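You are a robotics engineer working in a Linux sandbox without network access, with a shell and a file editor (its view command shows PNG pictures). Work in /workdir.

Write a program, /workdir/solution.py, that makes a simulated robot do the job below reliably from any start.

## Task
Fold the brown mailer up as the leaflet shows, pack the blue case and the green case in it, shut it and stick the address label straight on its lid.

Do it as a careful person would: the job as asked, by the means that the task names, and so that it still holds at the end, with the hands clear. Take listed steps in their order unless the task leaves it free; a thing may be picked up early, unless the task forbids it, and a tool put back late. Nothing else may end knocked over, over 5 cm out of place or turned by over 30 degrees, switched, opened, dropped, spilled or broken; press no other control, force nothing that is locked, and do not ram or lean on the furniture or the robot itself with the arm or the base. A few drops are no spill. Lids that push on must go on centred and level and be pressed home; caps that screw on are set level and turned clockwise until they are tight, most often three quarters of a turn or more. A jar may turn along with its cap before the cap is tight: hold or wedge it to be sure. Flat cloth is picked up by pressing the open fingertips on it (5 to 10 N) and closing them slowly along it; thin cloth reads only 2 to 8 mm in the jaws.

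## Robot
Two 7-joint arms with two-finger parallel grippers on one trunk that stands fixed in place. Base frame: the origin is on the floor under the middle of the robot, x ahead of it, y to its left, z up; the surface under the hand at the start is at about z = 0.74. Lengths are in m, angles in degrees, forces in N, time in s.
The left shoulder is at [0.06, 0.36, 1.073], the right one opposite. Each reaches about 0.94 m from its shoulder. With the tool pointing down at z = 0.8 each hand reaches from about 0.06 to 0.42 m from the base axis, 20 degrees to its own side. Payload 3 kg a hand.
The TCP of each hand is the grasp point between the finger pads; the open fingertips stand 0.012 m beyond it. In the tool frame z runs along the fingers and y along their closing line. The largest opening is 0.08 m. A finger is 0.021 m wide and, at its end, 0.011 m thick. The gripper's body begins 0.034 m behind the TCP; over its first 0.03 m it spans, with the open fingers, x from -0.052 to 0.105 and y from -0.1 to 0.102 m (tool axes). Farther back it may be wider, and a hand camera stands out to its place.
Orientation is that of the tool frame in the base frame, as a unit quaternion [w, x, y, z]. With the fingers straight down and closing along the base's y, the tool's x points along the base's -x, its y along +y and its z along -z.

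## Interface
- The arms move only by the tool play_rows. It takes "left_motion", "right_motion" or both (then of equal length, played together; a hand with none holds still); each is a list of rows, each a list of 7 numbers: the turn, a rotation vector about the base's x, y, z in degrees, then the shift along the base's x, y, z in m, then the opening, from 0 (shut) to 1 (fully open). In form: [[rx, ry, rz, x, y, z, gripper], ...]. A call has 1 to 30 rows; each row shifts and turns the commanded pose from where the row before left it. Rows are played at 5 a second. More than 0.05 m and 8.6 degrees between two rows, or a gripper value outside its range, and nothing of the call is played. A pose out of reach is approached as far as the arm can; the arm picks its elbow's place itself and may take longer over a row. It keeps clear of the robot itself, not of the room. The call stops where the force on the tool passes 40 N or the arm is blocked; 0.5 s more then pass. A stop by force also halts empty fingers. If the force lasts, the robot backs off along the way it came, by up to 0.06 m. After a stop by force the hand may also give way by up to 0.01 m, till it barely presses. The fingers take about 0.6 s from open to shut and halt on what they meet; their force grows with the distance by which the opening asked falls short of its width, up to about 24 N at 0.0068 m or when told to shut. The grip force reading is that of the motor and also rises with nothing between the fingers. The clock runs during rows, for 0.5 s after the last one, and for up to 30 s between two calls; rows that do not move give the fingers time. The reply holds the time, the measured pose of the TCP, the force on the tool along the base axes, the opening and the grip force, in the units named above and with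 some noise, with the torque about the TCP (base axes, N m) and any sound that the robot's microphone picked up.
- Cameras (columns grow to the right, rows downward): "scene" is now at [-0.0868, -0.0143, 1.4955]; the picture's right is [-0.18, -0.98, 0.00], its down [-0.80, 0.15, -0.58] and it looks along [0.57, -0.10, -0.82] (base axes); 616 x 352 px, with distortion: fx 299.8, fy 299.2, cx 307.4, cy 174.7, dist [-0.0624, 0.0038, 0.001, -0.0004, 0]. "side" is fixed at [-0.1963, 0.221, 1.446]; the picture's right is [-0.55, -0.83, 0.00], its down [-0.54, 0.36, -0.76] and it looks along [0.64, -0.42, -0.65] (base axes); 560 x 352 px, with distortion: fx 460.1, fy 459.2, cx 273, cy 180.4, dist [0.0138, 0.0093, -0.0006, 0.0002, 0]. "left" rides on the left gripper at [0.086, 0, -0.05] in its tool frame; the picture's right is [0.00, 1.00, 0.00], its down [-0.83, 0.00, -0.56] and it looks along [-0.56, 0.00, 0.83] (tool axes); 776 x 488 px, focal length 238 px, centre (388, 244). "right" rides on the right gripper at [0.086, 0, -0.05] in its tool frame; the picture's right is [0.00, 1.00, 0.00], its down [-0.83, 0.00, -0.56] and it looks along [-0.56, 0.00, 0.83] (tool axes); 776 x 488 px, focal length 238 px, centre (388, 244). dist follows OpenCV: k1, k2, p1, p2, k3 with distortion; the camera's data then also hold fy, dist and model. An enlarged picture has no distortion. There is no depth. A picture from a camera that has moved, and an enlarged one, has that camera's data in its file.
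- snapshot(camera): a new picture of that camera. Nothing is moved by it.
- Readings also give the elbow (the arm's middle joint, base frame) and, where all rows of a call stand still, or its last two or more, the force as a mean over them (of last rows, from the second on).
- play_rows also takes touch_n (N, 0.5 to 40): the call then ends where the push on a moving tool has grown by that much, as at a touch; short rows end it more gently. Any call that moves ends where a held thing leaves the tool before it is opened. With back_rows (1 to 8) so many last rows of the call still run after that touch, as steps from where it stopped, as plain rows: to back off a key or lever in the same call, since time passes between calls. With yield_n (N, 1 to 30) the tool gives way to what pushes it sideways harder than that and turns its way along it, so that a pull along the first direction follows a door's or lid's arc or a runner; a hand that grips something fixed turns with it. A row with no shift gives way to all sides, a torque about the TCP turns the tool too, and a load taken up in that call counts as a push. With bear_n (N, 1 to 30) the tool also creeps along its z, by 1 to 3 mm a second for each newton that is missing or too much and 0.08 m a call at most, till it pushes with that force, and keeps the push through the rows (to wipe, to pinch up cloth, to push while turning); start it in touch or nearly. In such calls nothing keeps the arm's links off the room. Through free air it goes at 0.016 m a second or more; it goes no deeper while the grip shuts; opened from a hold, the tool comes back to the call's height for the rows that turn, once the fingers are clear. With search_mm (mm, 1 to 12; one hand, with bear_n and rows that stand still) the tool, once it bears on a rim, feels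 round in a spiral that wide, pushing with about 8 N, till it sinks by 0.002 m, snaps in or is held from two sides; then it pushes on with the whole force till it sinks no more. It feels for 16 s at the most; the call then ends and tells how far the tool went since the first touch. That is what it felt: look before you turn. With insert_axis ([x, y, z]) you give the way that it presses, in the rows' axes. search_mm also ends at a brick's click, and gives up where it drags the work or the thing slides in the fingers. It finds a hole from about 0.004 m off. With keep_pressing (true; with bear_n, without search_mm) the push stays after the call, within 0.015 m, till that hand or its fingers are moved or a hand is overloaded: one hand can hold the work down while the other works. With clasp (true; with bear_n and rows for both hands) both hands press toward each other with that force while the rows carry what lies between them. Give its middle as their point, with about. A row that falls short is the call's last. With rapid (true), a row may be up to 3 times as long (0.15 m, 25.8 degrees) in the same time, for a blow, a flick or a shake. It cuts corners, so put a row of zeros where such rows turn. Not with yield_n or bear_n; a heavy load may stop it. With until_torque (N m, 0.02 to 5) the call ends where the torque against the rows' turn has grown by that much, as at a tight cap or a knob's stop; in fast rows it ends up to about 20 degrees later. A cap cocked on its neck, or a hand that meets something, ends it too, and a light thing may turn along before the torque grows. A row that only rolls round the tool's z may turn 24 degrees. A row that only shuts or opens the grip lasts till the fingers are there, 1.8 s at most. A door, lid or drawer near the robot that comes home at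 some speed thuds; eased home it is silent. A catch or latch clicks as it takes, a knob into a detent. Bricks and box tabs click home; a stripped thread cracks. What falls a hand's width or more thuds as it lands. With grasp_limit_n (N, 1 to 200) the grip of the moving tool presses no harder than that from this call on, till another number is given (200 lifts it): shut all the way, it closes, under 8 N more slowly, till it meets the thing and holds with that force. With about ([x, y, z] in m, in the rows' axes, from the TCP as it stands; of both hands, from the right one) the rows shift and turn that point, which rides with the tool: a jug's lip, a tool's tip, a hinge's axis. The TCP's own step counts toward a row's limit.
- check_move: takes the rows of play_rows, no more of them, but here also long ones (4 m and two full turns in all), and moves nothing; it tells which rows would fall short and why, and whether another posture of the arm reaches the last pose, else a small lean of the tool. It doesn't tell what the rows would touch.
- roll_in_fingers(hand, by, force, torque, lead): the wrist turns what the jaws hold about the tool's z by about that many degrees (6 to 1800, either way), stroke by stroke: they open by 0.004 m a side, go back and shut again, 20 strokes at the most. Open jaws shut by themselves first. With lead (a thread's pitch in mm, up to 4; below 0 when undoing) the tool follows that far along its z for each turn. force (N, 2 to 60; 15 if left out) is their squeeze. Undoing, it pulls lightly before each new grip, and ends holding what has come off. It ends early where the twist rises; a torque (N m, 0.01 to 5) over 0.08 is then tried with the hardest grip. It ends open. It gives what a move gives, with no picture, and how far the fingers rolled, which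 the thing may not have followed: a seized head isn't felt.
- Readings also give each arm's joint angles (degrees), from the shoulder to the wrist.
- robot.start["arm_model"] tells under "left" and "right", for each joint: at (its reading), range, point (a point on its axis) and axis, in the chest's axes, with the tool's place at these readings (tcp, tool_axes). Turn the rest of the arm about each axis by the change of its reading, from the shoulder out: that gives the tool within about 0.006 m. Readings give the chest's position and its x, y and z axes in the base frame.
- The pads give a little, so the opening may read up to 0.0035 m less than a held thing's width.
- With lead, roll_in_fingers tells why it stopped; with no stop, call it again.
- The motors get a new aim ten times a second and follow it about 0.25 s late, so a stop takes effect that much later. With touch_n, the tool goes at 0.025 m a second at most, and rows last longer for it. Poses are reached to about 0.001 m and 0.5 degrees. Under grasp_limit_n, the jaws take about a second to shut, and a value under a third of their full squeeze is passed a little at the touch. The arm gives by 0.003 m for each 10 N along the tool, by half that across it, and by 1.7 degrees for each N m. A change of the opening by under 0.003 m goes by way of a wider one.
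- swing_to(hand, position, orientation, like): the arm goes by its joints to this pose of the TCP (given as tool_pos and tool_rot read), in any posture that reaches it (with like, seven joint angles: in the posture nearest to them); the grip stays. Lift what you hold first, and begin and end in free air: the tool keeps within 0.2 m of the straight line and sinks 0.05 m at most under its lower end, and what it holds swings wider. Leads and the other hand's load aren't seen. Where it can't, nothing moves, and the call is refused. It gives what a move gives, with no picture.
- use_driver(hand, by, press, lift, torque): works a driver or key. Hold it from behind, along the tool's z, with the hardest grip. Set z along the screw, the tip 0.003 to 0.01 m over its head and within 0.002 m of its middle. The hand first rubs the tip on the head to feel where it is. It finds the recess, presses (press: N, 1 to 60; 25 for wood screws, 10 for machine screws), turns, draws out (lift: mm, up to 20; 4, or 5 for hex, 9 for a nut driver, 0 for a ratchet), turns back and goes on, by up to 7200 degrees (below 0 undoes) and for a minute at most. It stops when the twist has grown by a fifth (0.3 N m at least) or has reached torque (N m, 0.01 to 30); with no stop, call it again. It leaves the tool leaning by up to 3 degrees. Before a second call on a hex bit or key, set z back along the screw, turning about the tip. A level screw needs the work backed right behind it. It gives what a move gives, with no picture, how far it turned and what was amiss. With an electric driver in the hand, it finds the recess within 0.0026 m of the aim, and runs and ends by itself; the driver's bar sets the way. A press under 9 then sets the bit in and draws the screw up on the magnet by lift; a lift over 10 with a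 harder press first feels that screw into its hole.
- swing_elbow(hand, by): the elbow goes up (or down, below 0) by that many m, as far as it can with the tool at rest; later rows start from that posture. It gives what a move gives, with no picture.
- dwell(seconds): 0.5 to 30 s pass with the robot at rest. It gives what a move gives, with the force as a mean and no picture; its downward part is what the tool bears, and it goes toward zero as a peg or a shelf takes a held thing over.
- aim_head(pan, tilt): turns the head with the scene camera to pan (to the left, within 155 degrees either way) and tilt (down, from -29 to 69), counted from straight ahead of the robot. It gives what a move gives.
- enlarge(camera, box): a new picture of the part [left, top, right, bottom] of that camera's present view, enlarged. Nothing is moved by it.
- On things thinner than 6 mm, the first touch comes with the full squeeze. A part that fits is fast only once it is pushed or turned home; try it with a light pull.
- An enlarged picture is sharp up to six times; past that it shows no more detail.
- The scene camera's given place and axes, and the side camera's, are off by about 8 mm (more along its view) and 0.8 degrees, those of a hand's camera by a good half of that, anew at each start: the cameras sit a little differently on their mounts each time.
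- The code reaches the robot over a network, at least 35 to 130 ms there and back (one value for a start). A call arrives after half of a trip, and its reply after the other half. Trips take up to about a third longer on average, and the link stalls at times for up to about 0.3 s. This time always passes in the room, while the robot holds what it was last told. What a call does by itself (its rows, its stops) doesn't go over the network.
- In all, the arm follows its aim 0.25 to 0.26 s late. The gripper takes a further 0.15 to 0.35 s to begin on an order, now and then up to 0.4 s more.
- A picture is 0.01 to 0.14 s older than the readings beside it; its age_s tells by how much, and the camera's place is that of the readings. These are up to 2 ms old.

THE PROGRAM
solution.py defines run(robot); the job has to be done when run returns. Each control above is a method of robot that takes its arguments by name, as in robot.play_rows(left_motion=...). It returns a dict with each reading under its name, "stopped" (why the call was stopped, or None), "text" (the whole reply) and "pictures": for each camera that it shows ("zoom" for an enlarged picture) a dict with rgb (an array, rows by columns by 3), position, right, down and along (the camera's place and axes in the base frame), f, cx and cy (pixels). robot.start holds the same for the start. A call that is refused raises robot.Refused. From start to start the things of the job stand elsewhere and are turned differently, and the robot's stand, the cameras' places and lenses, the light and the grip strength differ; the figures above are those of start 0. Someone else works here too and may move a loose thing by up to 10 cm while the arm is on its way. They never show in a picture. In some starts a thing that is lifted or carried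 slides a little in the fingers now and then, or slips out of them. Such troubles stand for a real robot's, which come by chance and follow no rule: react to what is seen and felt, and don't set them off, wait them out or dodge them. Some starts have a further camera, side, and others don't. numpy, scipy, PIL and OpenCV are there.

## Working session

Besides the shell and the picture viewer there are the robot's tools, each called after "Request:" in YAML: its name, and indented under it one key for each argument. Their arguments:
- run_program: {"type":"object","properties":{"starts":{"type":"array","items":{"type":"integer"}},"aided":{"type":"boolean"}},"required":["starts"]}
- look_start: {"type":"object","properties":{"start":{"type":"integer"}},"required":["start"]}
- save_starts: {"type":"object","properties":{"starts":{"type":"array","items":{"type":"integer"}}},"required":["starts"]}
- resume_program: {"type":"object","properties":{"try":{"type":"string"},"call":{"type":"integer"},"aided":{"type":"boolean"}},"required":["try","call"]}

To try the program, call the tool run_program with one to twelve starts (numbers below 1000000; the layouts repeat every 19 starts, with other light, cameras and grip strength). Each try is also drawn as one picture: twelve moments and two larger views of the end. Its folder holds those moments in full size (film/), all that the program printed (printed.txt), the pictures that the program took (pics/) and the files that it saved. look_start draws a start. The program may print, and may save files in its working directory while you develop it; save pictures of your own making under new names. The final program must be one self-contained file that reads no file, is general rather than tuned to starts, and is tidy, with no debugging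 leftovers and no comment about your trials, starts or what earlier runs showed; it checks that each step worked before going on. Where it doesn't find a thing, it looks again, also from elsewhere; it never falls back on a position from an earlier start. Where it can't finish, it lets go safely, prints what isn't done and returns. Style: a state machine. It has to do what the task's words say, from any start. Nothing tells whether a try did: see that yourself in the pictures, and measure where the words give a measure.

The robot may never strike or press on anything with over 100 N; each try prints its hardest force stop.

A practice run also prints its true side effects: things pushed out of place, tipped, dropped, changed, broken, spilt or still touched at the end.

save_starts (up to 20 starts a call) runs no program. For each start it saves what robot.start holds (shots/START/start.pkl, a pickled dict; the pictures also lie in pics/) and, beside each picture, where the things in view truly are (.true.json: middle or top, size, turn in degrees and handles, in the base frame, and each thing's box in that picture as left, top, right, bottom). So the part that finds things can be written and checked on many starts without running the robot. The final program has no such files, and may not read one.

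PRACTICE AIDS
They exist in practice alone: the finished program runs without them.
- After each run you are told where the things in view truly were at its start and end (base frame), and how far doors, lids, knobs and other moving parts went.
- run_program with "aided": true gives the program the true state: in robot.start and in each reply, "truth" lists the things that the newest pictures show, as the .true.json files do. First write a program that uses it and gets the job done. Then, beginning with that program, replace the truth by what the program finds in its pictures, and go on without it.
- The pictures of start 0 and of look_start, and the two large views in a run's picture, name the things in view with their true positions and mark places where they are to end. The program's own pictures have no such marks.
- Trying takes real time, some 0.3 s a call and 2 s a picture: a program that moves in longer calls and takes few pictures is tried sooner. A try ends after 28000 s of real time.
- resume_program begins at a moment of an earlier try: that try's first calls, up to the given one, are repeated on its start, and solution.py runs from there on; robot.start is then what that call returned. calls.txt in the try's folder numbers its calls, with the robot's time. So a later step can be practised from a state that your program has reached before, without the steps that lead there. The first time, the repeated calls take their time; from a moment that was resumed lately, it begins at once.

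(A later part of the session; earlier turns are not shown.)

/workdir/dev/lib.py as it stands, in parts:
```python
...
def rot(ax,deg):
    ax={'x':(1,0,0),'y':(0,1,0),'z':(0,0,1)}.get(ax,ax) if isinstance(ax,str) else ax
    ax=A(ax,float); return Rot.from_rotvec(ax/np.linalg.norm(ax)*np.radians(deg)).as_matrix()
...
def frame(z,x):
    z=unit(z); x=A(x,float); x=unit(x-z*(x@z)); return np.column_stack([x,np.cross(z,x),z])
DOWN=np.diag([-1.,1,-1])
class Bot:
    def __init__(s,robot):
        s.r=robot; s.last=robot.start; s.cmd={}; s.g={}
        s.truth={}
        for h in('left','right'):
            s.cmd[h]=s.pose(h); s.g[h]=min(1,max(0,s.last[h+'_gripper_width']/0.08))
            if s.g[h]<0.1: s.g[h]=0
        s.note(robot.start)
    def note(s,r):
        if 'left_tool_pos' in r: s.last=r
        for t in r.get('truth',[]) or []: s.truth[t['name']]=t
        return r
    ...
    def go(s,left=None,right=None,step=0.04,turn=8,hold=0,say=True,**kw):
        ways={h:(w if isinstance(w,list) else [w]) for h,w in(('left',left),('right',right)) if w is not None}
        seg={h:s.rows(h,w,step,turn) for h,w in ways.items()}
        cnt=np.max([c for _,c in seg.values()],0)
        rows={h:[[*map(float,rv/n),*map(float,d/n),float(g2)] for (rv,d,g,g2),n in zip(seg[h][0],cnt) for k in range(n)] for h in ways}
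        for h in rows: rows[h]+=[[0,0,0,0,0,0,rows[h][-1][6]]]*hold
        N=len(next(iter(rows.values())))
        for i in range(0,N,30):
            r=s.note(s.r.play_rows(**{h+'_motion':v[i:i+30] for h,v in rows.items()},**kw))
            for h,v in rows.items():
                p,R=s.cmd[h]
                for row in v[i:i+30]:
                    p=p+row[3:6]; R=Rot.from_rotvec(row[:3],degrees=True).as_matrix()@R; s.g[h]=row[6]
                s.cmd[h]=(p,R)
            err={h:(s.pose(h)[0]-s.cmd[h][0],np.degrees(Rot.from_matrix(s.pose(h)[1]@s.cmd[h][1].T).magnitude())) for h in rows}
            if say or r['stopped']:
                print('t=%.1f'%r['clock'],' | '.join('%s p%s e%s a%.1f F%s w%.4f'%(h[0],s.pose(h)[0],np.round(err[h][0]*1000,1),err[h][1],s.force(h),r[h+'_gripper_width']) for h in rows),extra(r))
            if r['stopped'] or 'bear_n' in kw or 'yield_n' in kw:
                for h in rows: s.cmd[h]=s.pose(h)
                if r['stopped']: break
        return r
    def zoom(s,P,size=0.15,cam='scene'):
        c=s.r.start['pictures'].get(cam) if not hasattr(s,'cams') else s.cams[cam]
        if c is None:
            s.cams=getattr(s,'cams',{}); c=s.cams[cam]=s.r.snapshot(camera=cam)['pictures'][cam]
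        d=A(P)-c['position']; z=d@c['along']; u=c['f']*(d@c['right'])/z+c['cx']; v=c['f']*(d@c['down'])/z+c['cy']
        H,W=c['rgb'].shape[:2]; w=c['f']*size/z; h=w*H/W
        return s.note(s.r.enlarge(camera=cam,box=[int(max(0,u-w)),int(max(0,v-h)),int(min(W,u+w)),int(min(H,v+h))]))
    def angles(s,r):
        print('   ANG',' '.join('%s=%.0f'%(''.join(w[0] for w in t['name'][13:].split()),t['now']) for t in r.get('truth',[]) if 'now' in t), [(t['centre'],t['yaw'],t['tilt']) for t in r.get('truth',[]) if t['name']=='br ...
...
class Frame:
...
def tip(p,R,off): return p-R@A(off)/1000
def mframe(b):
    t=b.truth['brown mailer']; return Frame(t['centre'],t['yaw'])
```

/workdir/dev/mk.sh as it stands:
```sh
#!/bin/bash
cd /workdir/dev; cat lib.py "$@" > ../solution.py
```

Request:
resume_program:
  try: "006_start18"
  call: 3
  aided: true

```text
start 18: the program ran to its end; ended at 61 s after 28 calls; force stops 1, the hardest at 40 N; side effects: order box is still touched; picture: runs/007_start18/film.png
truly, at the start (base frame, m): brown mailer middle [0.506, -0.101, 0.742], turned -84.0 degrees; case middle [0.502, 0.146, 0.748], turned 5.0 degrees; brown mailer inside top [0.51, -0.1, 0.743], turned -84.0 degrees; case middle [0.658, 0.142, 0.748], turned 80.0 degrees; address label middle [0.629, -0.439, 0.815], turned -58.0 degrees; brown mailer left inner wall middle [0.488, 0.075, 0.742], turned to -0.0 degrees (shut 90.0, open 0.0); brown mailer left back ear middle [0.568, 0.005, 0.742], turned to 0.0 degrees (shut 90.0, open 0.0); brown mailer left wall top middle [0.491, 0.043, 0.742], turned to -0.0 degrees (shut 90.0, open 0.0); brown mailer left lid wing middle [0.642, 0.006, 0.742], turned to -0.0 degrees (shut 90.0, open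 0.0); guide pin middle [0.54, 0.365, 0.792], turned -90.0 degrees; brown mailer left outer wall middle [0.494, 0.011, 0.742], turned to -0.0 degrees (shut 90.0, open 0.0); guide pin middle [0.49, 0.365, 0.792], turned -90.0 degrees; brown mailer right inner wall middle [0.523, -0.276, 0.742], turned to -0.0 degrees (shut 90.0, open 0.0); label feeder middle [0.672, -0.413, 0.777], turned -58.0 degrees; brown mailer right wall top middle [0.52, -0.245, 0.742], turned to -0.0 degrees (shut 90.0, open 0.0); small black plate middle [0.655, 0.375, 0.76], turned -90.0 degrees
truly, at the end (base frame, m): brown mailer middle [0.528, -0.082, 0.741], turned -45.0 degrees; case middle [0.502, 0.146, 0.748], turned 5.0 degrees; brown mailer inside top [0.53, -0.079, 0.743], turned -45.0 degrees; case middle [0.641, 0.184, 0.748], turned 75.0 degrees; address label middle [0.629, -0.439, 0.815], turned -58.0 degrees; brown mailer left outer wall middle [0.448, -0.002, 0.742], turned to 0.0 degrees (shut 90.0, open 0.0); brown mailer left front ear middle [0.407, -0.061, 0.751], turned to -0.1 degrees (shut 90.0, open 0.0); brown mailer front wall middle [0.476, -0.133, 0.751], turned to 19.9 degrees (shut 90.0, open 0.0); brown mailer left back ear middle [0.509, 0.04, 0.742], turned to 1.3 degrees (shut 90.0, open 0.0); brown mailer left wall top middle [0.425, 0.021, 0.742], turned to 0.2 degrees (shut 90.0, open 0.0); brown mailer back wall middle [0.581, -0.029, 0.741], turned to -0.0 degrees (shut 90.0, open 0.0); brown mailer left inner wall middle [0.403, 0.043, 0.742], turned to -0.0 degrees (shut 90.0, open 0.0); brown mailer left lid wing middle [0.566, 0.088, 0.742], turned to 1.3 degrees (shut 90.0, open 0.0); brown mailer right front ear middle [0.547, -0.203, 0.751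], turned to 0.0 degrees (shut 90.0, open 0.0); brown mailer lid middle [0.632, 0.022, 0.742], turned to 0.1 degrees (shut 90.0, open 0.0); brown mailer right outer wall middle [0.607, -0.162, 0.742], turned to 0.0 degrees (shut 90.0, open 0.0)
truly, parts that move: brown mailer left inner wall turns from 90 (shut) to 0 (open) degrees: -0 at the start, -0 to -0 on the way, -0 at the end; brown mailer left back ear turns from 90 (shut) to 0 (open) degrees: 0 at the start, 0 to 0 on the way, 0 at the end; brown mailer left wall top turns from 90 (shut) to 0 (open) degrees: -0 at the start, -0 to -0 on the way, -0 at the end; brown mailer left lid wing turns from 90 (shut) to 0 (open) degrees: -0 at the start, -0 to -0 on the way, 0 at the end; brown mailer left outer wall turns from 90 (shut) to 0 (open) degrees: -0 at the start, -0 to -0 on the way, -0 at the end; brown mailer right inner wall turns from 90 (shut) to 0 (open) degrees: -0 at the start, -0 to -0 on the way, -0 at the end; brown mailer right wall top turns from 90 (shut) to 0 (open) degrees: -0 at the start, -0 to -0 on the way, -0 at the end; brown mailer right front ear turns from 90 (shut) to 0 (open) degrees: -0 at the start, -0 to -0 on the way, -0 at the end
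4 0.2 2.7] a0.8 F[ 4.4  2.2 14.1] w0.0001 
   ANG low=0 lbe=0 lwt=-0 lfe=0 bw=0 fw=0 liw=-0 rfe=0 llw=0 l=-0 rbe=0 [([0.485, -0.104, 0.741], -83.0, 0)]
t=17.9 r p[ 0.3799 -0.158   0.7307] e[-0.1 -0.8 -1.4] a0.3 F[1.3 0.2 0.4] w0.0001 
t=20.9 r p[ 0.3812 -0.1591  0.752 ] e[-1.5 -2.2 -1.6] a0.3 F[-2.4 -0.9 -2.5] w0.0001 
   ANG low=4 fw=12 rfe=0 lbe=3 lwt=-0 lfe=2 bw=0 liw=-0 row=0 llw=2 rwt=-0 [([0.485, -0.105, 0.747], -82.0, 4)]
t=23.6 r p[ 0.3794 -0.1574  0.7371] e[-1.  -0.3  0. ] a0.2 F[-1.2 -0.9 -2. ] w0.0001 
   ANG low=1 fw=4 rfe=0 lbe=1 lwt=-0 lfe=1 bw=0 liw=-0 row=0 llw=1 rwt=-0 [([0.484, -0.105, 0.741], -82.0, 0)]
t=26.6 r p[ 0.3913 -0.1578  0.7711] e[-2.  -2.2 -0.3] a0.3 F[-3.4 -3.7 -2.5] w0.0001 
   ANG low=5 fw=31 rfe=0 lbe=4 lwt=-0 lfe=1 bw=1 liw=-0 row=0 llw=2 rwt=-0 [([0.486, -0.105, 0.748], -81.0, 4)]
t=29.3 r p[ 0.3783 -0.1563  0.7372] e[-2.1  0.8  0.1] a0.3 F[ 0.3  0.7 -0.6] w0.0001 
   ANG low=1 fw=13 rfe=0 lbe=1 lwt=-0 lfe=1 bw=0 liw=-0 row=0 llw=1 rwt=-0 [([0.485, -0.105, 0.741], -82.0, 0)]
t=33.8 r p[ 0.4227 -0.1547  0.7873] e[-3.8 -3.2  0.7] a0.3 F[-5.7 -8.6  0.2] w0.0001 
   ANG fw=58 low=3 rfe=0 lfe=-5 lbe=3 lwt=-0 bw=0 liw=-0 row=0 llw=2 rwt=-0 [([0.498, -0.1, 0.746], -73.0, 3)]
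t=36.5 r p[ 0.385  -0.1566  0.7601] e[-1.  -0.1 -1.2] a0.3 F[0.3 0.1 0.3] w0.0001 
   ANG low=1 fw=28 lbe=1 lwt=0 lfe=-0 rfe=0 bw=0 liw=-0 llw=1 row=0 l=-0 [([0.494, -0.102, 0.741], -74.0, 0)]
t=41.0 r p[ 0.4462 -0.1515  0.7817] e[-4.4 -3.   0.8] a0.5 F[-5.6 -7.3  4.6] w0.0001 
   ANG fw=28 low=0 lfe=-0 lwt=0 lbe=1 bw=0 rfe=0 liw=-0 row=0 llw=1 l=-0 [([0.522, -0.086, 0.741], -54.0, 0)]
t=43.7 r p[ 0.3969 -0.156   0.775 ] e[ 0.6 -0.8  0.6] a0.3 F[0.  0.6 0.2] w0.0001 
   ANG low=0 fw=28 lfe=-0 lwt=0 lbe=1 bw=0 liw=-0 rfe=0 llw=1 l=-0 row=0 [([0.521, -0.088, 0.741], -54.0, 0)]
t=47.1 r p[ 0.4601 -0.1507  0.7701] e[-8.4 -4.4  6.2] a0.6 F[ 1.5 -0.6  0.5] w0.0138 ['stops so far: 1, the hardest at 40 N', 'stopped in row 14 (right hand): the force on the tool passed its limit at 40 N (the readings are from after th']
   ANG fw=8 low=0 lbe=1 lwt=0 lfe=-0 bw=-0 rfe=0 liw=-0 row=0 llw=1 l=0 [([0.527, -0.082, 0.742], -46.0, 0)]
t=49.8 r p[ 0.4031 -0.1542  0.779 ] e[ 0.2  0.2 -0.4] a0.3 F[-0.8 -0.2  0.7] w0.0001 ['stops so far: 1, the hardest at 40 N']
   ANG low=0 lfe=-0 fw=20 lbe=1 lwt=0 bw=-0 liw=-0 llw=1 rfe=0 l=0 row=0 [([0.528, -0.082, 0.741], -45.0, 0)]
   ANG low=0 lfe=-0 fw=20 lbe=1 lwt=0 bw=-0 liw=-0 llw=1 rfe=0 l=0 row=0 [([0.528, -0.082, 0.741], -45.0, 0)]
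```

```bash
cd /workdir; python3 dev/mont.py last 4 0.7; cat $(ls -d runs/* | tail -1)/printed.txt | head -8 | cut -c1-150
```

```text
/workdir/runs/007_start18 13
t=8.6 r p[ 0.3328 -0.1636  0.7961] e[-0.4  0.4  0. ] a0.2 F[0.5 0.5 0.1] w0.0001 
t=10.0 l p[ 0.5094 -0.0356  0.759 ] e[0.1 0.  2.9] a0.1 F[-3.1  2.  15.2] w0.0001 
t=12.4 l p[ 0.4839 -0.0385  0.7588] e[4.4 0.2 2.7] a0.8 F[ 4.4  2.2 14.1] w0.0001 
   ANG low=0 lbe=0 lwt=-0 lfe=0 bw=0 fw=0 liw=-0 rfe=0 llw=0 l=-0 rbe=0 [([0.485, -0.104, 0.741], -83.0, 0)]
t=17.9 r p[ 0.3799 -0.158   0.7307] e[-0.1 -0.8 -1.4] a0.3 F[1.3 0.2 0.4] w0.0001 
t=20.9 r p[ 0.3812 -0.1591  0.752 ] e[-1.5 -2.2 -1.6] a0.3 F[-2.4 -0.9 -2.5] w0.0001 
   ANG low=4 fw=12 rfe=0 lbe=3 lwt=-0 lfe=2 bw=0 liw=-0 row=0 llw=2 rwt=-0 [([0.485, -0.105, 0.747], -82.0, 4)]
t=23.6 r p[ 0.3794 -0.1574  0.7371] e[-1.  -0.3  0. ] a0.2 F[-1.2 -0.9 -2. ] w0.0001 
```

View /tmp/m.png

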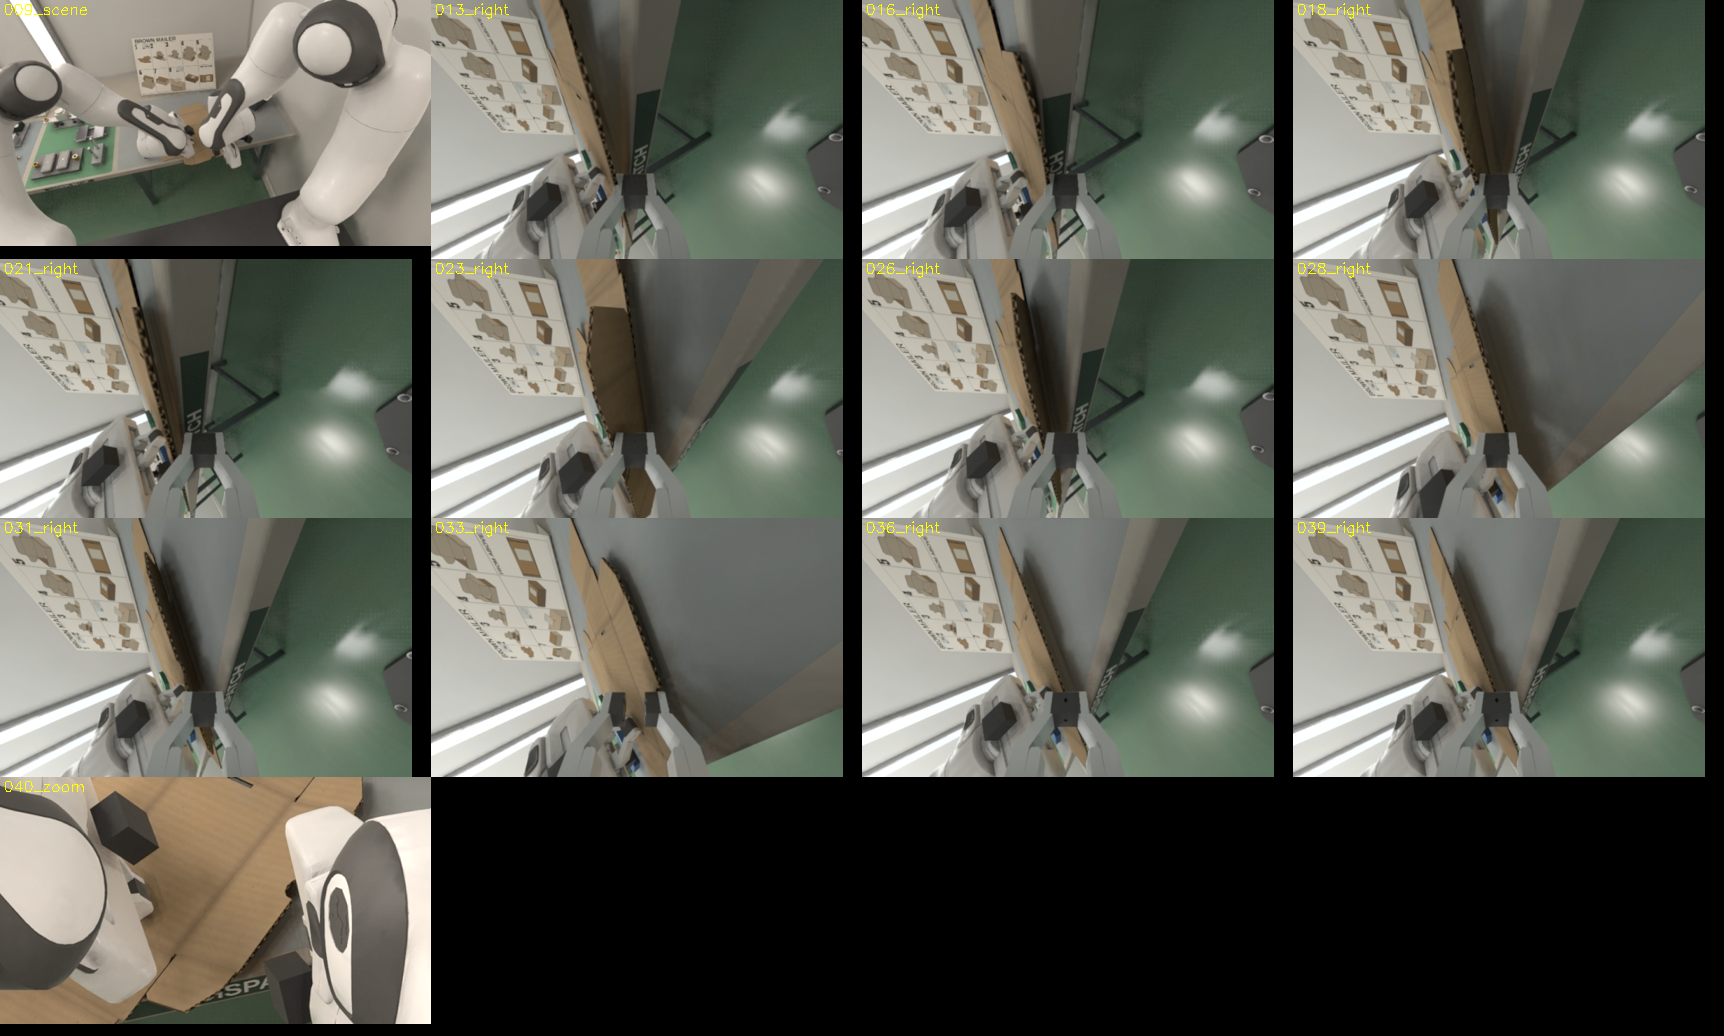

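```bash
cd /workdir; cat > /tmp/hand.py <<'E'
import json,numpy as np,cv2
A=np.array
def rect(n,p,R,ax,rng,S):
    cam=json.load(open(f'runs/003_start18/pics/{n}_zoom.json')); im=cv2.imread(f'runs/003_start18/pics/{n}_zoom.png')
    xs=np.arange(-rng[0],rng[0],1/S); zs=np.arange(-rng[1],0.02,1/S)
    X,Z=np.meshgrid(xs,zs)
    P=p+X[...,None]*R[:,ax]+Z[...,None]*R[:,2]-cam['position']
    z=P@cam['along'];u=cam['f']*(P@cam['right'])/z+cam['cx'];v=cam['f']*(P@cam['down'])/z+cam['cy']
    o=cv2.remap(im,u.astype('f'),v.astype('f'),cv2.INTER_CUBIC)
    st=0.02 if S<5000 else 0.01
    for x in np.arange(-0.2,0.21,st):
        i=int((x+rng[0])*S); cv2.line(o,(i,0),(i,o.shape[0]),(255,128,0),1); cv2.putText(o,'%d'%round(x*1000),(i+2,15),0,0.45,(0,0,255))
    for y in np.arange(-0.3,0.02,st):
        i=int((y+rng[1])*S); cv2.line(o,(0,i),(o.shape[1],i),(255,128,0),1); cv2.putText(o,'%d'%round(y*1000),(2,i-2),0,0.45,(0,0,255))
    return o
p1=A([0.4503,-0.1002,0.9988]);R1=A([[-0.7265,0.1415,-0.6725],[0.1036,0.9899,0.0963],[0.6794,0.0003,-0.7338]])
p2=A([0.4495,-0.0999,1.0006]);R2=A([[0.1438,0.7257,-0.6728],[0.9896,-0.1057,0.0975],[-0.0003,-0.6799,-0.7334]])
a=np.hstack([rect('005',p1,R1,1,(0.12,0.2),3000),rect('011',p2,R2,0,(0.12,0.2),3000)])
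b=np.hstack([rect('008',p1,R1,1,(0.045,0.05),8000),rect('010',p2,R2,0,(0.045,0.05),8000)])
w=min(a.shape[1],b.shape[1])
cv2.imwrite('/tmp/m.png',np.vstack([a[:,:w],b[:,:w]]))
E
python3 /tmp/hand.py
```

```text
(no output)
```

View /tmp/m.png

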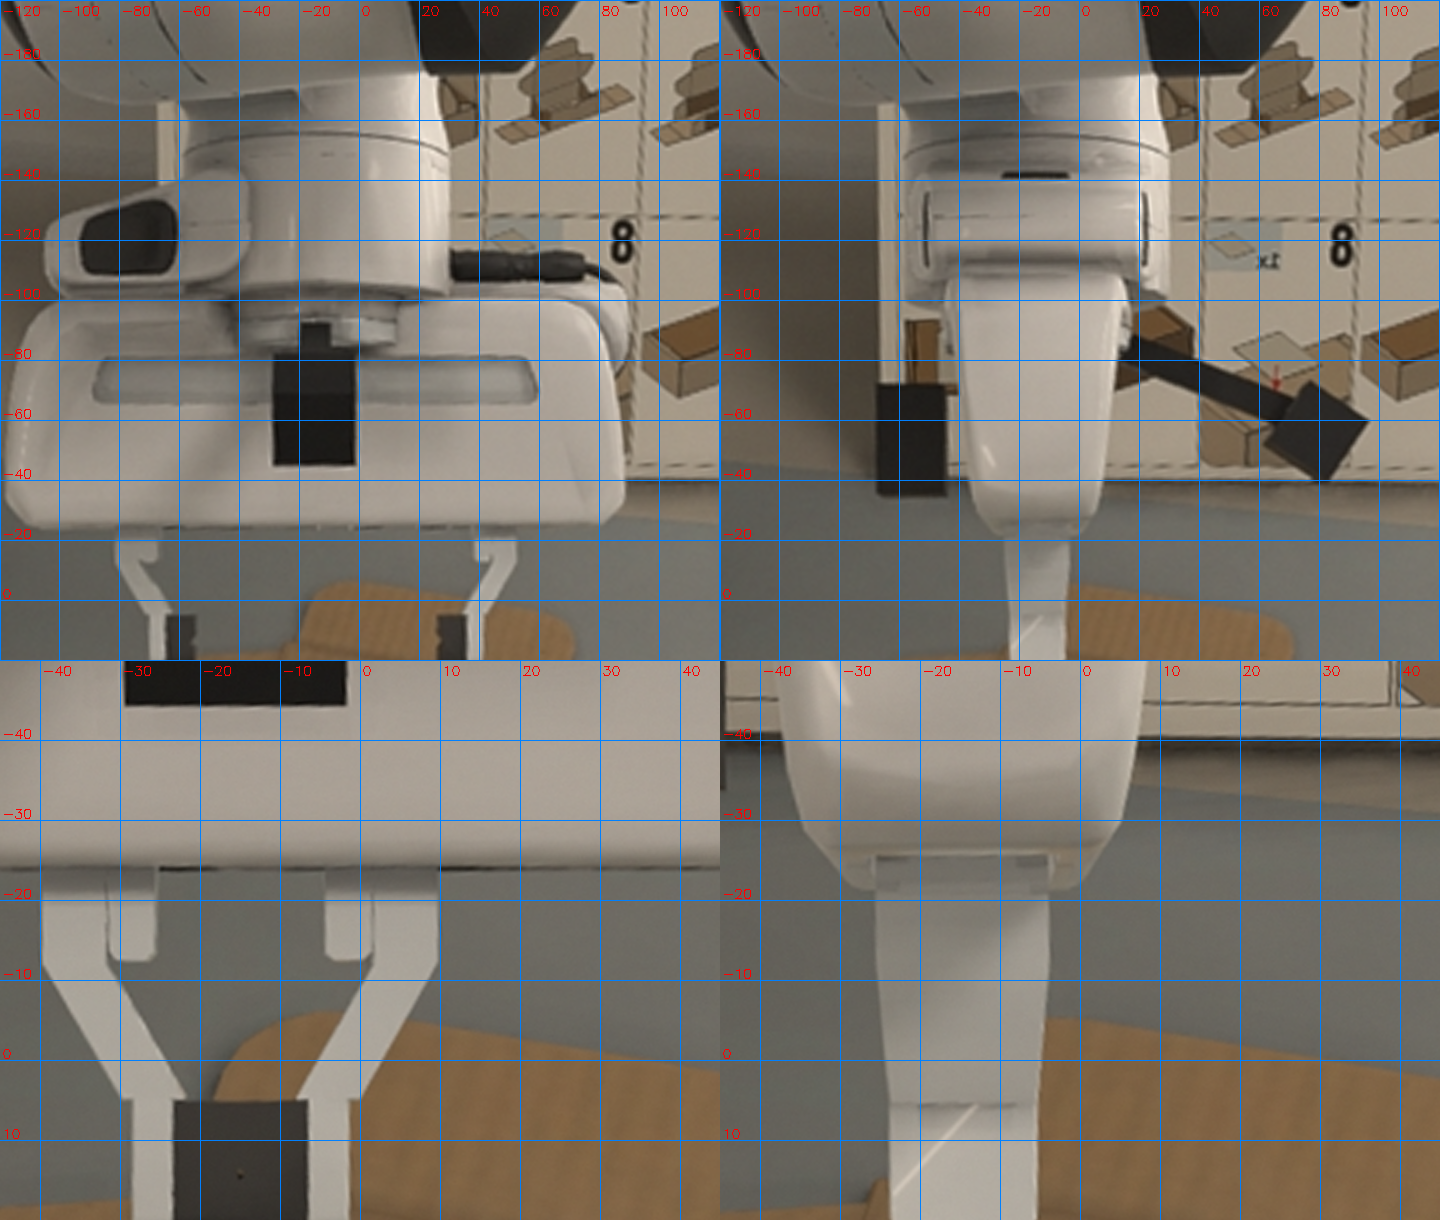

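```bash
cd /workdir/dev; cat > e4.py <<'E'
def run(robot):
    b=Bot(robot); M=mframe(b)
    RL=M.R@rot('x',-33)@frame([0,0,-1],[0,-1,0])
    offL=[-6,0,12]
    b.go(left=[(tip(M(-15,20,120),RL,offL),RL,1),(tip(M(-15,20,12),RL,offL),)],right=[([0.35,-0.35,0.95],None,0),(None,)],say=False)
    b.go(left=(b.cmd['left'][0]-[0,0,0.02],),step=0.002,touch_n=4,say=False)
    b.go(left=(b.cmd['left'][0]-[0,0,0.005],),hold=3)
    b.go(left=(b.cmd['left'][0]+M.R@[0,-0.03,0],),step=0.005,hold=3)
    r=b.note(robot.snapshot(camera='scene')); b.cams={'scene':r['pictures']['scene']}; b.angles(r)
    M=mframe(b)
    RR=M.R@rot('x',45)@frame([0,0,-1],[0,-1,0])
    off=[-8,0,11]
    def P(y,z,R=RR,x=32): return (tip(M(x,y,z),R,off),R)
    def arc(th,L=48,d=1.5):
        t=np.radians(th); return (-45.6-L*np.cos(t)-d*np.sin(t),1.5+L*np.sin(t)-d*np.cos(t))
    b.go(right=[P(-140,120),P(-140,20),P(-125,-8),P(-94,-5)],step=0.03,hold=2)
    def ang():
        r=b.note(robot.snapshot(camera='right')); b.angles(r)
    last=0
    for th,back in((45,5),(90,30),(120,50),(140,60)):
        b.go(right=[P(*arc(t)) for t in np.linspace(last,th,8)[1:]],step=0.01,hold=5); ang()
        b.go(right=[P(*arc(t)) for t in np.linspace(th,back,6)[1:]],step=0.02,hold=5); ang()
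        last=back
    robot.dwell(seconds=10); ang()
    b.zoom(M(0,-40,20),0.15)
E
./mk.sh e4.py
```

```text
(no output)
```

Request:
run_program:
  starts: [18]
  aided: true

```text
start 18: the program ran to its end; ended at 48 s after 25 calls; force stops 0; side effects: order box is still touched; picture: runs/008_start18/film.png
truly, at the start (base frame, m): brown mailer middle [0.506, -0.101, 0.742], turned -84.0 degrees; case middle [0.502, 0.146, 0.748], turned 5.0 degrees; brown mailer inside top [0.51, -0.1, 0.743], turned -84.0 degrees; case middle [0.658, 0.142, 0.748], turned 80.0 degrees; address label middle [0.629, -0.439, 0.815], turned -58.0 degrees; brown mailer left inner wall middle [0.488, 0.075, 0.742], turned to -0.0 degrees (shut 90.0, open 0.0); brown mailer left back ear middle [0.568, 0.005, 0.742], turned to 0.0 degrees (shut 90.0, open 0.0); brown mailer left wall top middle [0.491, 0.043, 0.742], turned to -0.0 degrees (shut 90.0, open 0.0); brown mailer left lid wing middle [0.642, 0.006, 0.742], turned to -0.0 degrees (shut 90.0, open 0.0); guide pin middle [0.54, 0.365, 0.792], turned -90.0 degrees; brown mailer left outer wall middle [0.494, 0.011, 0.742], turned to -0.0 degrees (shut 90.0, open 0.0); guide pin middle [0.49, 0.365, 0.792], turned -90.0 degrees; brown mailer right inner wall middle [0.523, -0.276, 0.742], turned to -0.0 degrees (shut 90.0, open 0.0); label feeder middle [0.672, -0.413, 0.777], turned -58.0 degrees; brown mailer right wall top middle [0.52, -0.245, 0.742], turned to -0.0 degrees (shut 90.0, open 0.0); small black plate middle [0.655, 0.375, 0.76], turned -90.0 degrees
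truly, at the end (base frame, m): brown mailer middle [0.481, -0.105, 0.741], turned -83.0 degrees; case middle [0.502, 0.146, 0.748], turned 5.0 degrees; brown mailer inside top [0.485, -0.104, 0.743], turned -83.0 degrees; case middle [0.658, 0.142, 0.748], turned 80.0 degrees; address label middle [0.629, -0.439, 0.815], turned -58.0 degrees; brown mailer back wall middle [0.555, -0.096, 0.741], turned to 0.0 degrees (shut 90.0, open 0.0); brown mailer front wall middle [0.407, -0.113, 0.742], turned to 0.1 degrees (shut 90.0, open 0.0); brown mailer left back ear middle [0.541, 0.003, 0.742], turned to 0.0 degrees (shut 90.0, open 0.0); brown mailer left outer wall middle [0.467, 0.007, 0.742], turned to 0.0 degrees (shut 90.0, open 0.0); brown mailer right back ear middle [0.565, -0.195, 0.742], turned to 0.0 degrees (shut 90.0, open 0.0); brown mailer left front ear middle [0.396, -0.015, 0.742], turned to 0.0 degrees (shut 90.0, open 0.0); brown mailer lid middle [0.627, -0.087, 0.742], turned to -0.0 degrees (shut 90.0, open 0.0); brown mailer right outer wall middle [0.494, -0.216, 0.742], turned to 0.1 degrees (shut 90.0, open 0.0); brown mailer left wall top middle [0.463, 0.039, 0.742], turned to 0.0 degrees (shut 90.0, open 0.0); brown mailer right front ear middle [0.42, -0.212, 0.742], turned to 0.0 degrees (shut 90.0, open 0.0); brown mailer left lid wing middle [0.616, 0.005, 0.741], turned to 0.0 degrees (shut 90.0, open 0.0)
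truly, parts that move: brown mailer left inner wall turns from 90 (shut) to 0 (open) degrees: -0 at the start, -0 to -0 on the way, -0 at the end; brown mailer left back ear turns from 90 (shut) to 0 (open) degrees: 0 at the start, 0 to 0 on the way, 0 at the end; brown mailer left wall top turns from 90 (shut) to 0 (open) degrees: -0 at the start, -0 to -0 on the way, -0 at the end; brown mailer left lid wing turns from 90 (shut) to 0 (open) degrees: -0 at the start, -0 to -0 on the way, 0 at the end; brown mailer left outer wall turns from 90 (shut) to 0 (open) degrees: -0 at the start, -0 to -0 on the way, -0 at the end; brown mailer right inner wall turns from 90 (shut) to 0 (open) degrees: -0 at the start, -0 to -0 on the way, -0 at the end; brown mailer right wall top turns from 90 (shut) to 0 (open) degrees: -0 at the start, -0 to -0 on the way, -0 at the end; brown mailer back wall turns from 90 (shut) to 0 (open) degrees: -0.1 at the start, -0.1 to -0.1 on the way, -0.1 at the end
t=4.6 l p[ 0.527  -0.0839  0.7584] e[ 1.2 -0.1 13.1] a0.4 F[ 0.3 -0.2  1.2] w0.0800 ['stopped in row 6 (left hand): the force on the tool changed by as much as was asked; the commanded pose now li']
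t=6.0 l p[ 0.527  -0.0839  0.758 ] e[0.  0.  4.6] a0.1 F[-1.4  2.1 11.5] w0.0800 
t=8.4 l p[ 0.5001 -0.0867  0.7567] e[2.9 0.3 3.3] a0.3 F[ 2.8 -0.3  9.9] w0.0800 
   ANG bw=0 fw=0 lbe=0 low=0 rbe=0 lfe=0 l=-0 row=0 lwt=0 rfe=0 llw=0 [([0.481, -0.105, 0.741], -83.0, 0)]
t=10.2 r p[ 0.3447 -0.3049  0.9274] e[ -33.6 -155.   190.3] a34.9 F[-1.  -0.4  0.3] w0.0001 ["right hand out of reach, approached as far as the arm can: row 2 (row 2: the arm would meet the robot's body; "]
t=13.4 r p[ 0.3597 -0.3023  0.969 ] e[ -31.9 -154.1  192.5] a35.0 F[-0.1  0.  -0.1] w0.0001 
   ANG bw=0 fw=0 lbe=0 low=0 rbe=0 lfe=0 l=-0 row=0 lwt=0 rfe=0 llw=0 [([0.481, -0.105, 0.741], -83.0, 0)]
t=16.1 r p[ 0.3476 -0.3046  0.9366] e[ -31.1 -154.8  190.3] a35.0 F[ 0.6  0.  -0.4] w0.0001 
   ANG bw=0 fw=0 lbe=0 low=0 rbe=0 lfe=0 l=-0 row=0 lwt=0 rfe=0 llw=0 [([0.481, -0.105, 0.741], -83.0, 0)]
t=20.6 r p[ 0.3932 -0.2989  0.9822] e[ -31.6 -154.8  190.6] a35.0 F[ 0.  -0.4  0.1] w0.0001 
   ANG bw=0 fw=0 lbe=0 low=0 rbe=0 lfe=0 l=-0 row=0 lwt=0 rfe=0 llw=0 [([0.481, -0.105, 0.741], -83.0, 0)]
t=23.2 r p[ 0.3516 -0.3045  0.9575] e[ -32.7 -155.4  191.2] a35.0 F[-0.6 -0.1  0.4] w0.0001 
   ANG bw=0 fw=0 lbe=0 low=0 rbe=0 lfe=0 l=-0 row=0 lwt=0 rfe=0 llw=0 [([0.481, -0.105, 0.741], -83.0, 0)]
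t=27.7 r p[ 0.416  -0.2955  0.9759] e[ -32.8 -154.3  190. ] a35.0 F[ 0.1  0.1 -0.6] w0.0001 
   ANG bw=0 fw=0 lbe=0 low=0 rbe=0 lfe=0 l=-0 row=0 lwt=0 rfe=0 llw=0 [([0.481, -0.105, 0.741], -83.0, 0)]
t=30.4 r p[ 0.3623 -0.3017  0.9693] e[ -32.2 -153.8  189.9] a35.0 F[-0.2 -0.4 -0.2] w0.0001 
   ANG bw=0 fw=0 lbe=0 low=0 rbe=0 lfe=0 l=-0 row=0 lwt=0 rfe=0 llw=0 [([0.481, -0.105, 0.741], -83.0, 0)]
t=34.9 r p[ 0.4292 -0.2943  0.9664] e[ -32.6 -154.7  190.8] a35.0 F[0.2 0.1 0.4] w0.0001 
   ANG bw=0 fw=0 lbe=0 low=0 rbe=0 lfe=0 l=-0 row=0 lwt=0 rfe=0 llw=0 [([0.481, -0.105, 0.741], -83.0, 0)]
t=37.5 r p[ 0.3687 -0.3017  0.9755] e[ -32.5 -154.7  191.1] a35.0 F[0.3 0.5 0.6] w0.0001 
   ANG bw=0 fw=0 lbe=0 low=0 rbe=0 lfe=0 l=-0 row=0 lwt=0 rfe=0 llw=0 [([0.481, -0.105, 0.741], -83.0, 0)]
   ANG bw=0 fw=0 lbe=0 low=0 rbe=0 lfe=0 l=-0 row=0 lwt=0 rfe=0 llw=0 [([0.481, -0.105, 0.741], -83.0, 0)]
```

```bash
cd /workdir; python3 dev/mont.py last 4 0.6
```

```text
/workdir/runs/008_start18 11
```

View /tmp/m.png

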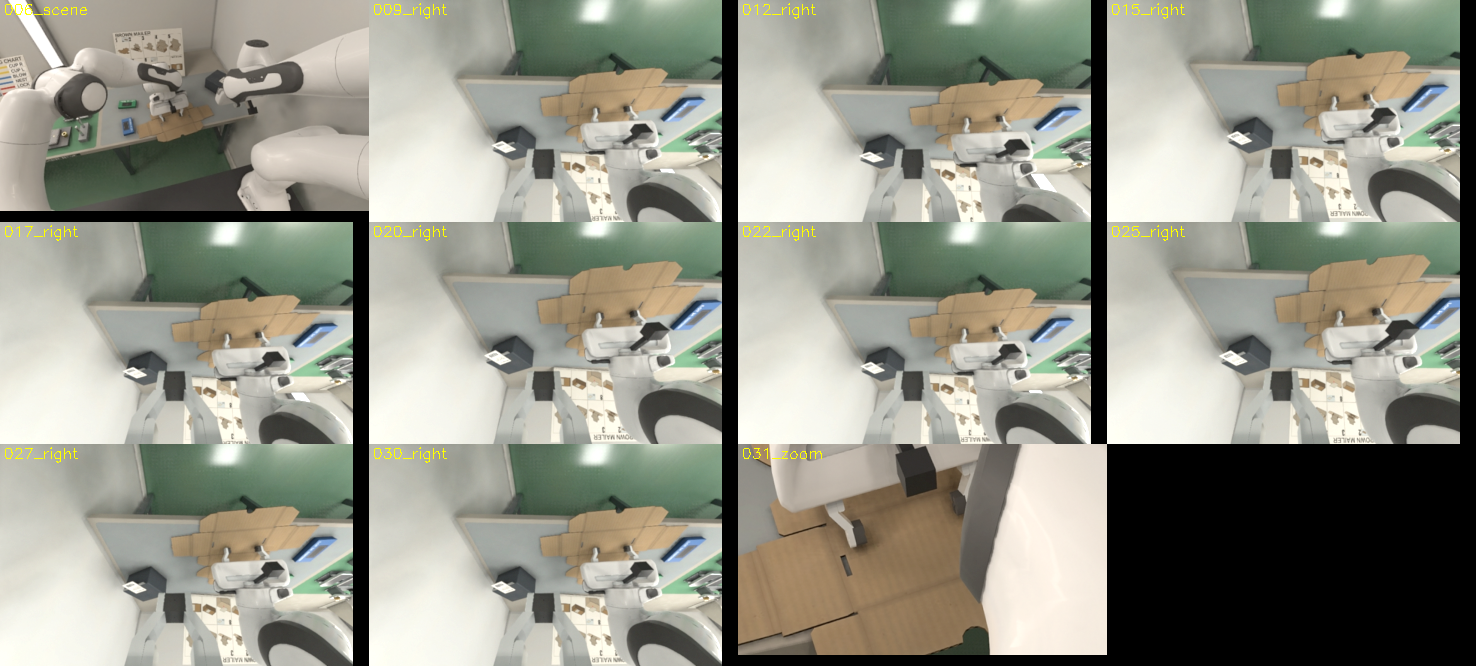

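```bash
cd /workdir/dev; python3 - <<'E'
s=open('lib.py').read()
s=s.replace("            if r['stopped'] or 'bear_n' in kw","            if 'out of reach' in r['text']:\n                print([l for l in r['text'].split('\\n') if 'out of reach' in l or 'joint angles' in l]); raise Abort()\n            if r['stopped'] or 'bear_n' in kw")
s=s.replace("class Bot:","class Abort(Exception): pass\nclass Bot:")
s+='''
def run(robot):
    try: main(robot)
    except Abort: print('ABORT'); robot.snapshot(camera='scene')
'''
open('lib.py','w').write(s)
E
cat > e4.py <<'E'
def main(robot):
    b=Bot(robot); M=Frame([0.481,-0.105],-83)
    RR=M.R@rot('x',35)@frame([0,0,-1],[0,-1,0])
    off=[-8,0,11]
    def P(y,z,R=RR,x=20): return (tip(M(x,y,z),R,off),R)
    def arc(th,L=48,d=1.5):
        t=np.radians(th); return (-45.6-L*np.cos(t)-d*np.sin(t),1.5+L*np.sin(t)-d*np.cos(t))
    b.go(right=[([0.33,-0.14,0.85],),(P(-125,-8)[0],),P(-125,-8),P(-94,-5)],step=0.03,hold=2)
    def ang():
        r=b.note(robot.snapshot(camera='right')); b.angles(r)
    last=0
    for th,back in((45,5),(90,30),(120,50),(140,60)):
        b.go(right=[P(*arc(t)) for t in np.linspace(last,th,8)[1:]],step=0.01,hold=5); ang()
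        b.go(right=[P(*arc(t)) for t in np.linspace(th,back,6)[1:]],step=0.02,hold=5); ang()
        last=back
    robot.dwell(seconds=10); ang()
E
./mk.sh e4.py
```

```text
(no output)
```

Request:
resume_program:
  try: "008_start18"
  call: 5
  aided: true

```text
start 18: the program crashed; ended at 8 s after 0 calls; force stops 0; side effects: order box is still touched; picture: runs/009_start18/film.png
truly, at the start (base frame, m): brown mailer middle [0.506, -0.101, 0.742], turned -84.0 degrees; case middle [0.502, 0.146, 0.748], turned 5.0 degrees; brown mailer inside top [0.51, -0.1, 0.743], turned -84.0 degrees; case middle [0.658, 0.142, 0.748], turned 80.0 degrees; address label middle [0.629, -0.439, 0.815], turned -58.0 degrees; brown mailer left inner wall middle [0.488, 0.075, 0.742], turned to -0.0 degrees (shut 90.0, open 0.0); brown mailer left back ear middle [0.568, 0.005, 0.742], turned to 0.0 degrees (shut 90.0, open 0.0); brown mailer left wall top middle [0.491, 0.043, 0.742], turned to -0.0 degrees (shut 90.0, open 0.0); brown mailer left lid wing middle [0.642, 0.006, 0.742], turned to -0.0 degrees (shut 90.0, open 0.0); guide pin middle [0.54, 0.365, 0.792], turned -90.0 degrees; brown mailer left outer wall middle [0.494, 0.011, 0.742], turned to -0.0 degrees (shut 90.0, open 0.0); guide pin middle [0.49, 0.365, 0.792], turned -90.0 degrees; brown mailer right inner wall middle [0.523, -0.276, 0.742], turned to -0.0 degrees (shut 90.0, open 0.0); label feeder middle [0.672, -0.413, 0.777], turned -58.0 degrees; brown mailer right wall top middle [0.52, -0.245, 0.742], turned to -0.0 degrees (shut 90.0, open 0.0); small black plate middle [0.655, 0.375, 0.76], turned -90.0 degrees
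truly, at the end (base frame, m): brown mailer middle [0.481, -0.105, 0.741], turned -83.0 degrees; case middle [0.502, 0.146, 0.748], turned 5.0 degrees; brown mailer inside top [0.485, -0.104, 0.743], turned -83.0 degrees; case middle [0.658, 0.142, 0.748], turned 80.0 degrees; address label middle [0.629, -0.439, 0.815], turned -58.0 degrees; brown mailer back wall middle [0.555, -0.096, 0.741], turned to 0.0 degrees (shut 90.0, open 0.0); brown mailer front wall middle [0.408, -0.113, 0.742], turned to 0.1 degrees (shut 90.0, open 0.0); brown mailer left back ear middle [0.542, 0.003, 0.742], turned to 0.0 degrees (shut 90.0, open 0.0); brown mailer left outer wall middle [0.468, 0.007, 0.742], turned to 0.0 degrees (shut 90.0, open 0.0); brown mailer right back ear middle [0.565, -0.195, 0.742], turned to 0.0 degrees (shut 90.0, open 0.0); brown mailer left front ear middle [0.397, -0.014, 0.742], turned to 0.0 degrees (shut 90.0, open 0.0); brown mailer lid middle [0.628, -0.087, 0.742], turned to -0.0 degrees (shut 90.0, open 0.0); brown mailer right outer wall middle [0.494, -0.216, 0.742], turned to 0.2 degrees (shut 90.0, open 0.0); brown mailer left wall top middle [0.464, 0.039, 0.742], turned to -0.0 degrees (shut 90.0, open 0.0); brown mailer right front ear middle [0.421, -0.212, 0.742], turned to 0.0 degrees (shut 90.0, open 0.0); brown mailer left lid wing middle [0.616, 0.005, 0.742], turned to 0.0 degrees (shut 90.0, open 0.0)
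truly, parts that move: brown mailer left inner wall turns from 90 (shut) to 0 (open) degrees: -0 at the start, -0 to -0 on the way, -0 at the end; brown mailer left back ear turns from 90 (shut) to 0 (open) degrees: 0 at the start, 0 to 0 on the way, 0 at the end; brown mailer left wall top turns from 90 (shut) to 0 (open) degrees: -0 at the start, -0 to -0 on the way, -0 at the end; brown mailer left lid wing turns from 90 (shut) to 0 (open) degrees: -0 at the start, -0 to -0 on the way, 0 at the end; brown mailer left outer wall turns from 90 (shut) to 0 (open) degrees: -0 at the start, -0 to -0 on the way, -0 at the end; brown mailer right inner wall turns from 90 (shut) to 0 (open) degrees: -0 at the start, -0 to -0 on the way, -0 at the end; brown mailer right wall top turns from 90 (shut) to 0 (open) degrees: -0 at the start, -0 to -0 on the way, -0 at the end; brown mailer back wall turns from 90 (shut) to 0 (open) degrees: -0.1 at the start, -0.1 to -0.1 on the way, -0.1 at the end
Traceback (most recent call last):
  File "solution.py", line 83, in run
    try: main(robot)
         ~~~~^^^^^^^
  File "solution.py", line 86, in main
    b=Bot(robot); M=Frame([0.481,-0.105],-83)
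  File "solution.py", line 21, in __init__
    s.cmd[h]=s.pose(h); s.g[h]=min(1,max(0,s.last[h+'_gripper_width']/0.08))
             ~~~~~~^^^
  File "solution.py", line 28, in pose
    def pose(s,h): return A(s.last[h+'_tool_pos']),quat(s.last[h+'_tool_rot'])
                            ~~~~~~^^^^^^^^^^^^^^^
KeyError: 'left_tool_pos'
```

```bash
cd /workdir/dev; python3 - <<'E'
s=open('lib.py').read()
s=s.replace("        s.truth={}\n","        s.truth={}\n        if 'left_tool_pos' not in s.last: s.last=robot.dwell(seconds=0.5)\n")
s=s.replace("""        c=s.r.start['pictures'].get(cam) if not hasattr(s,'cams') else s.cams[cam]
""","""        c=s.r.start['pictures'].get(cam) or getattr(s,'cams',{}).get(cam)
""")
open('lib.py','w').write(s)
E
./mk.sh e4.py
```

```text
(no output)
```

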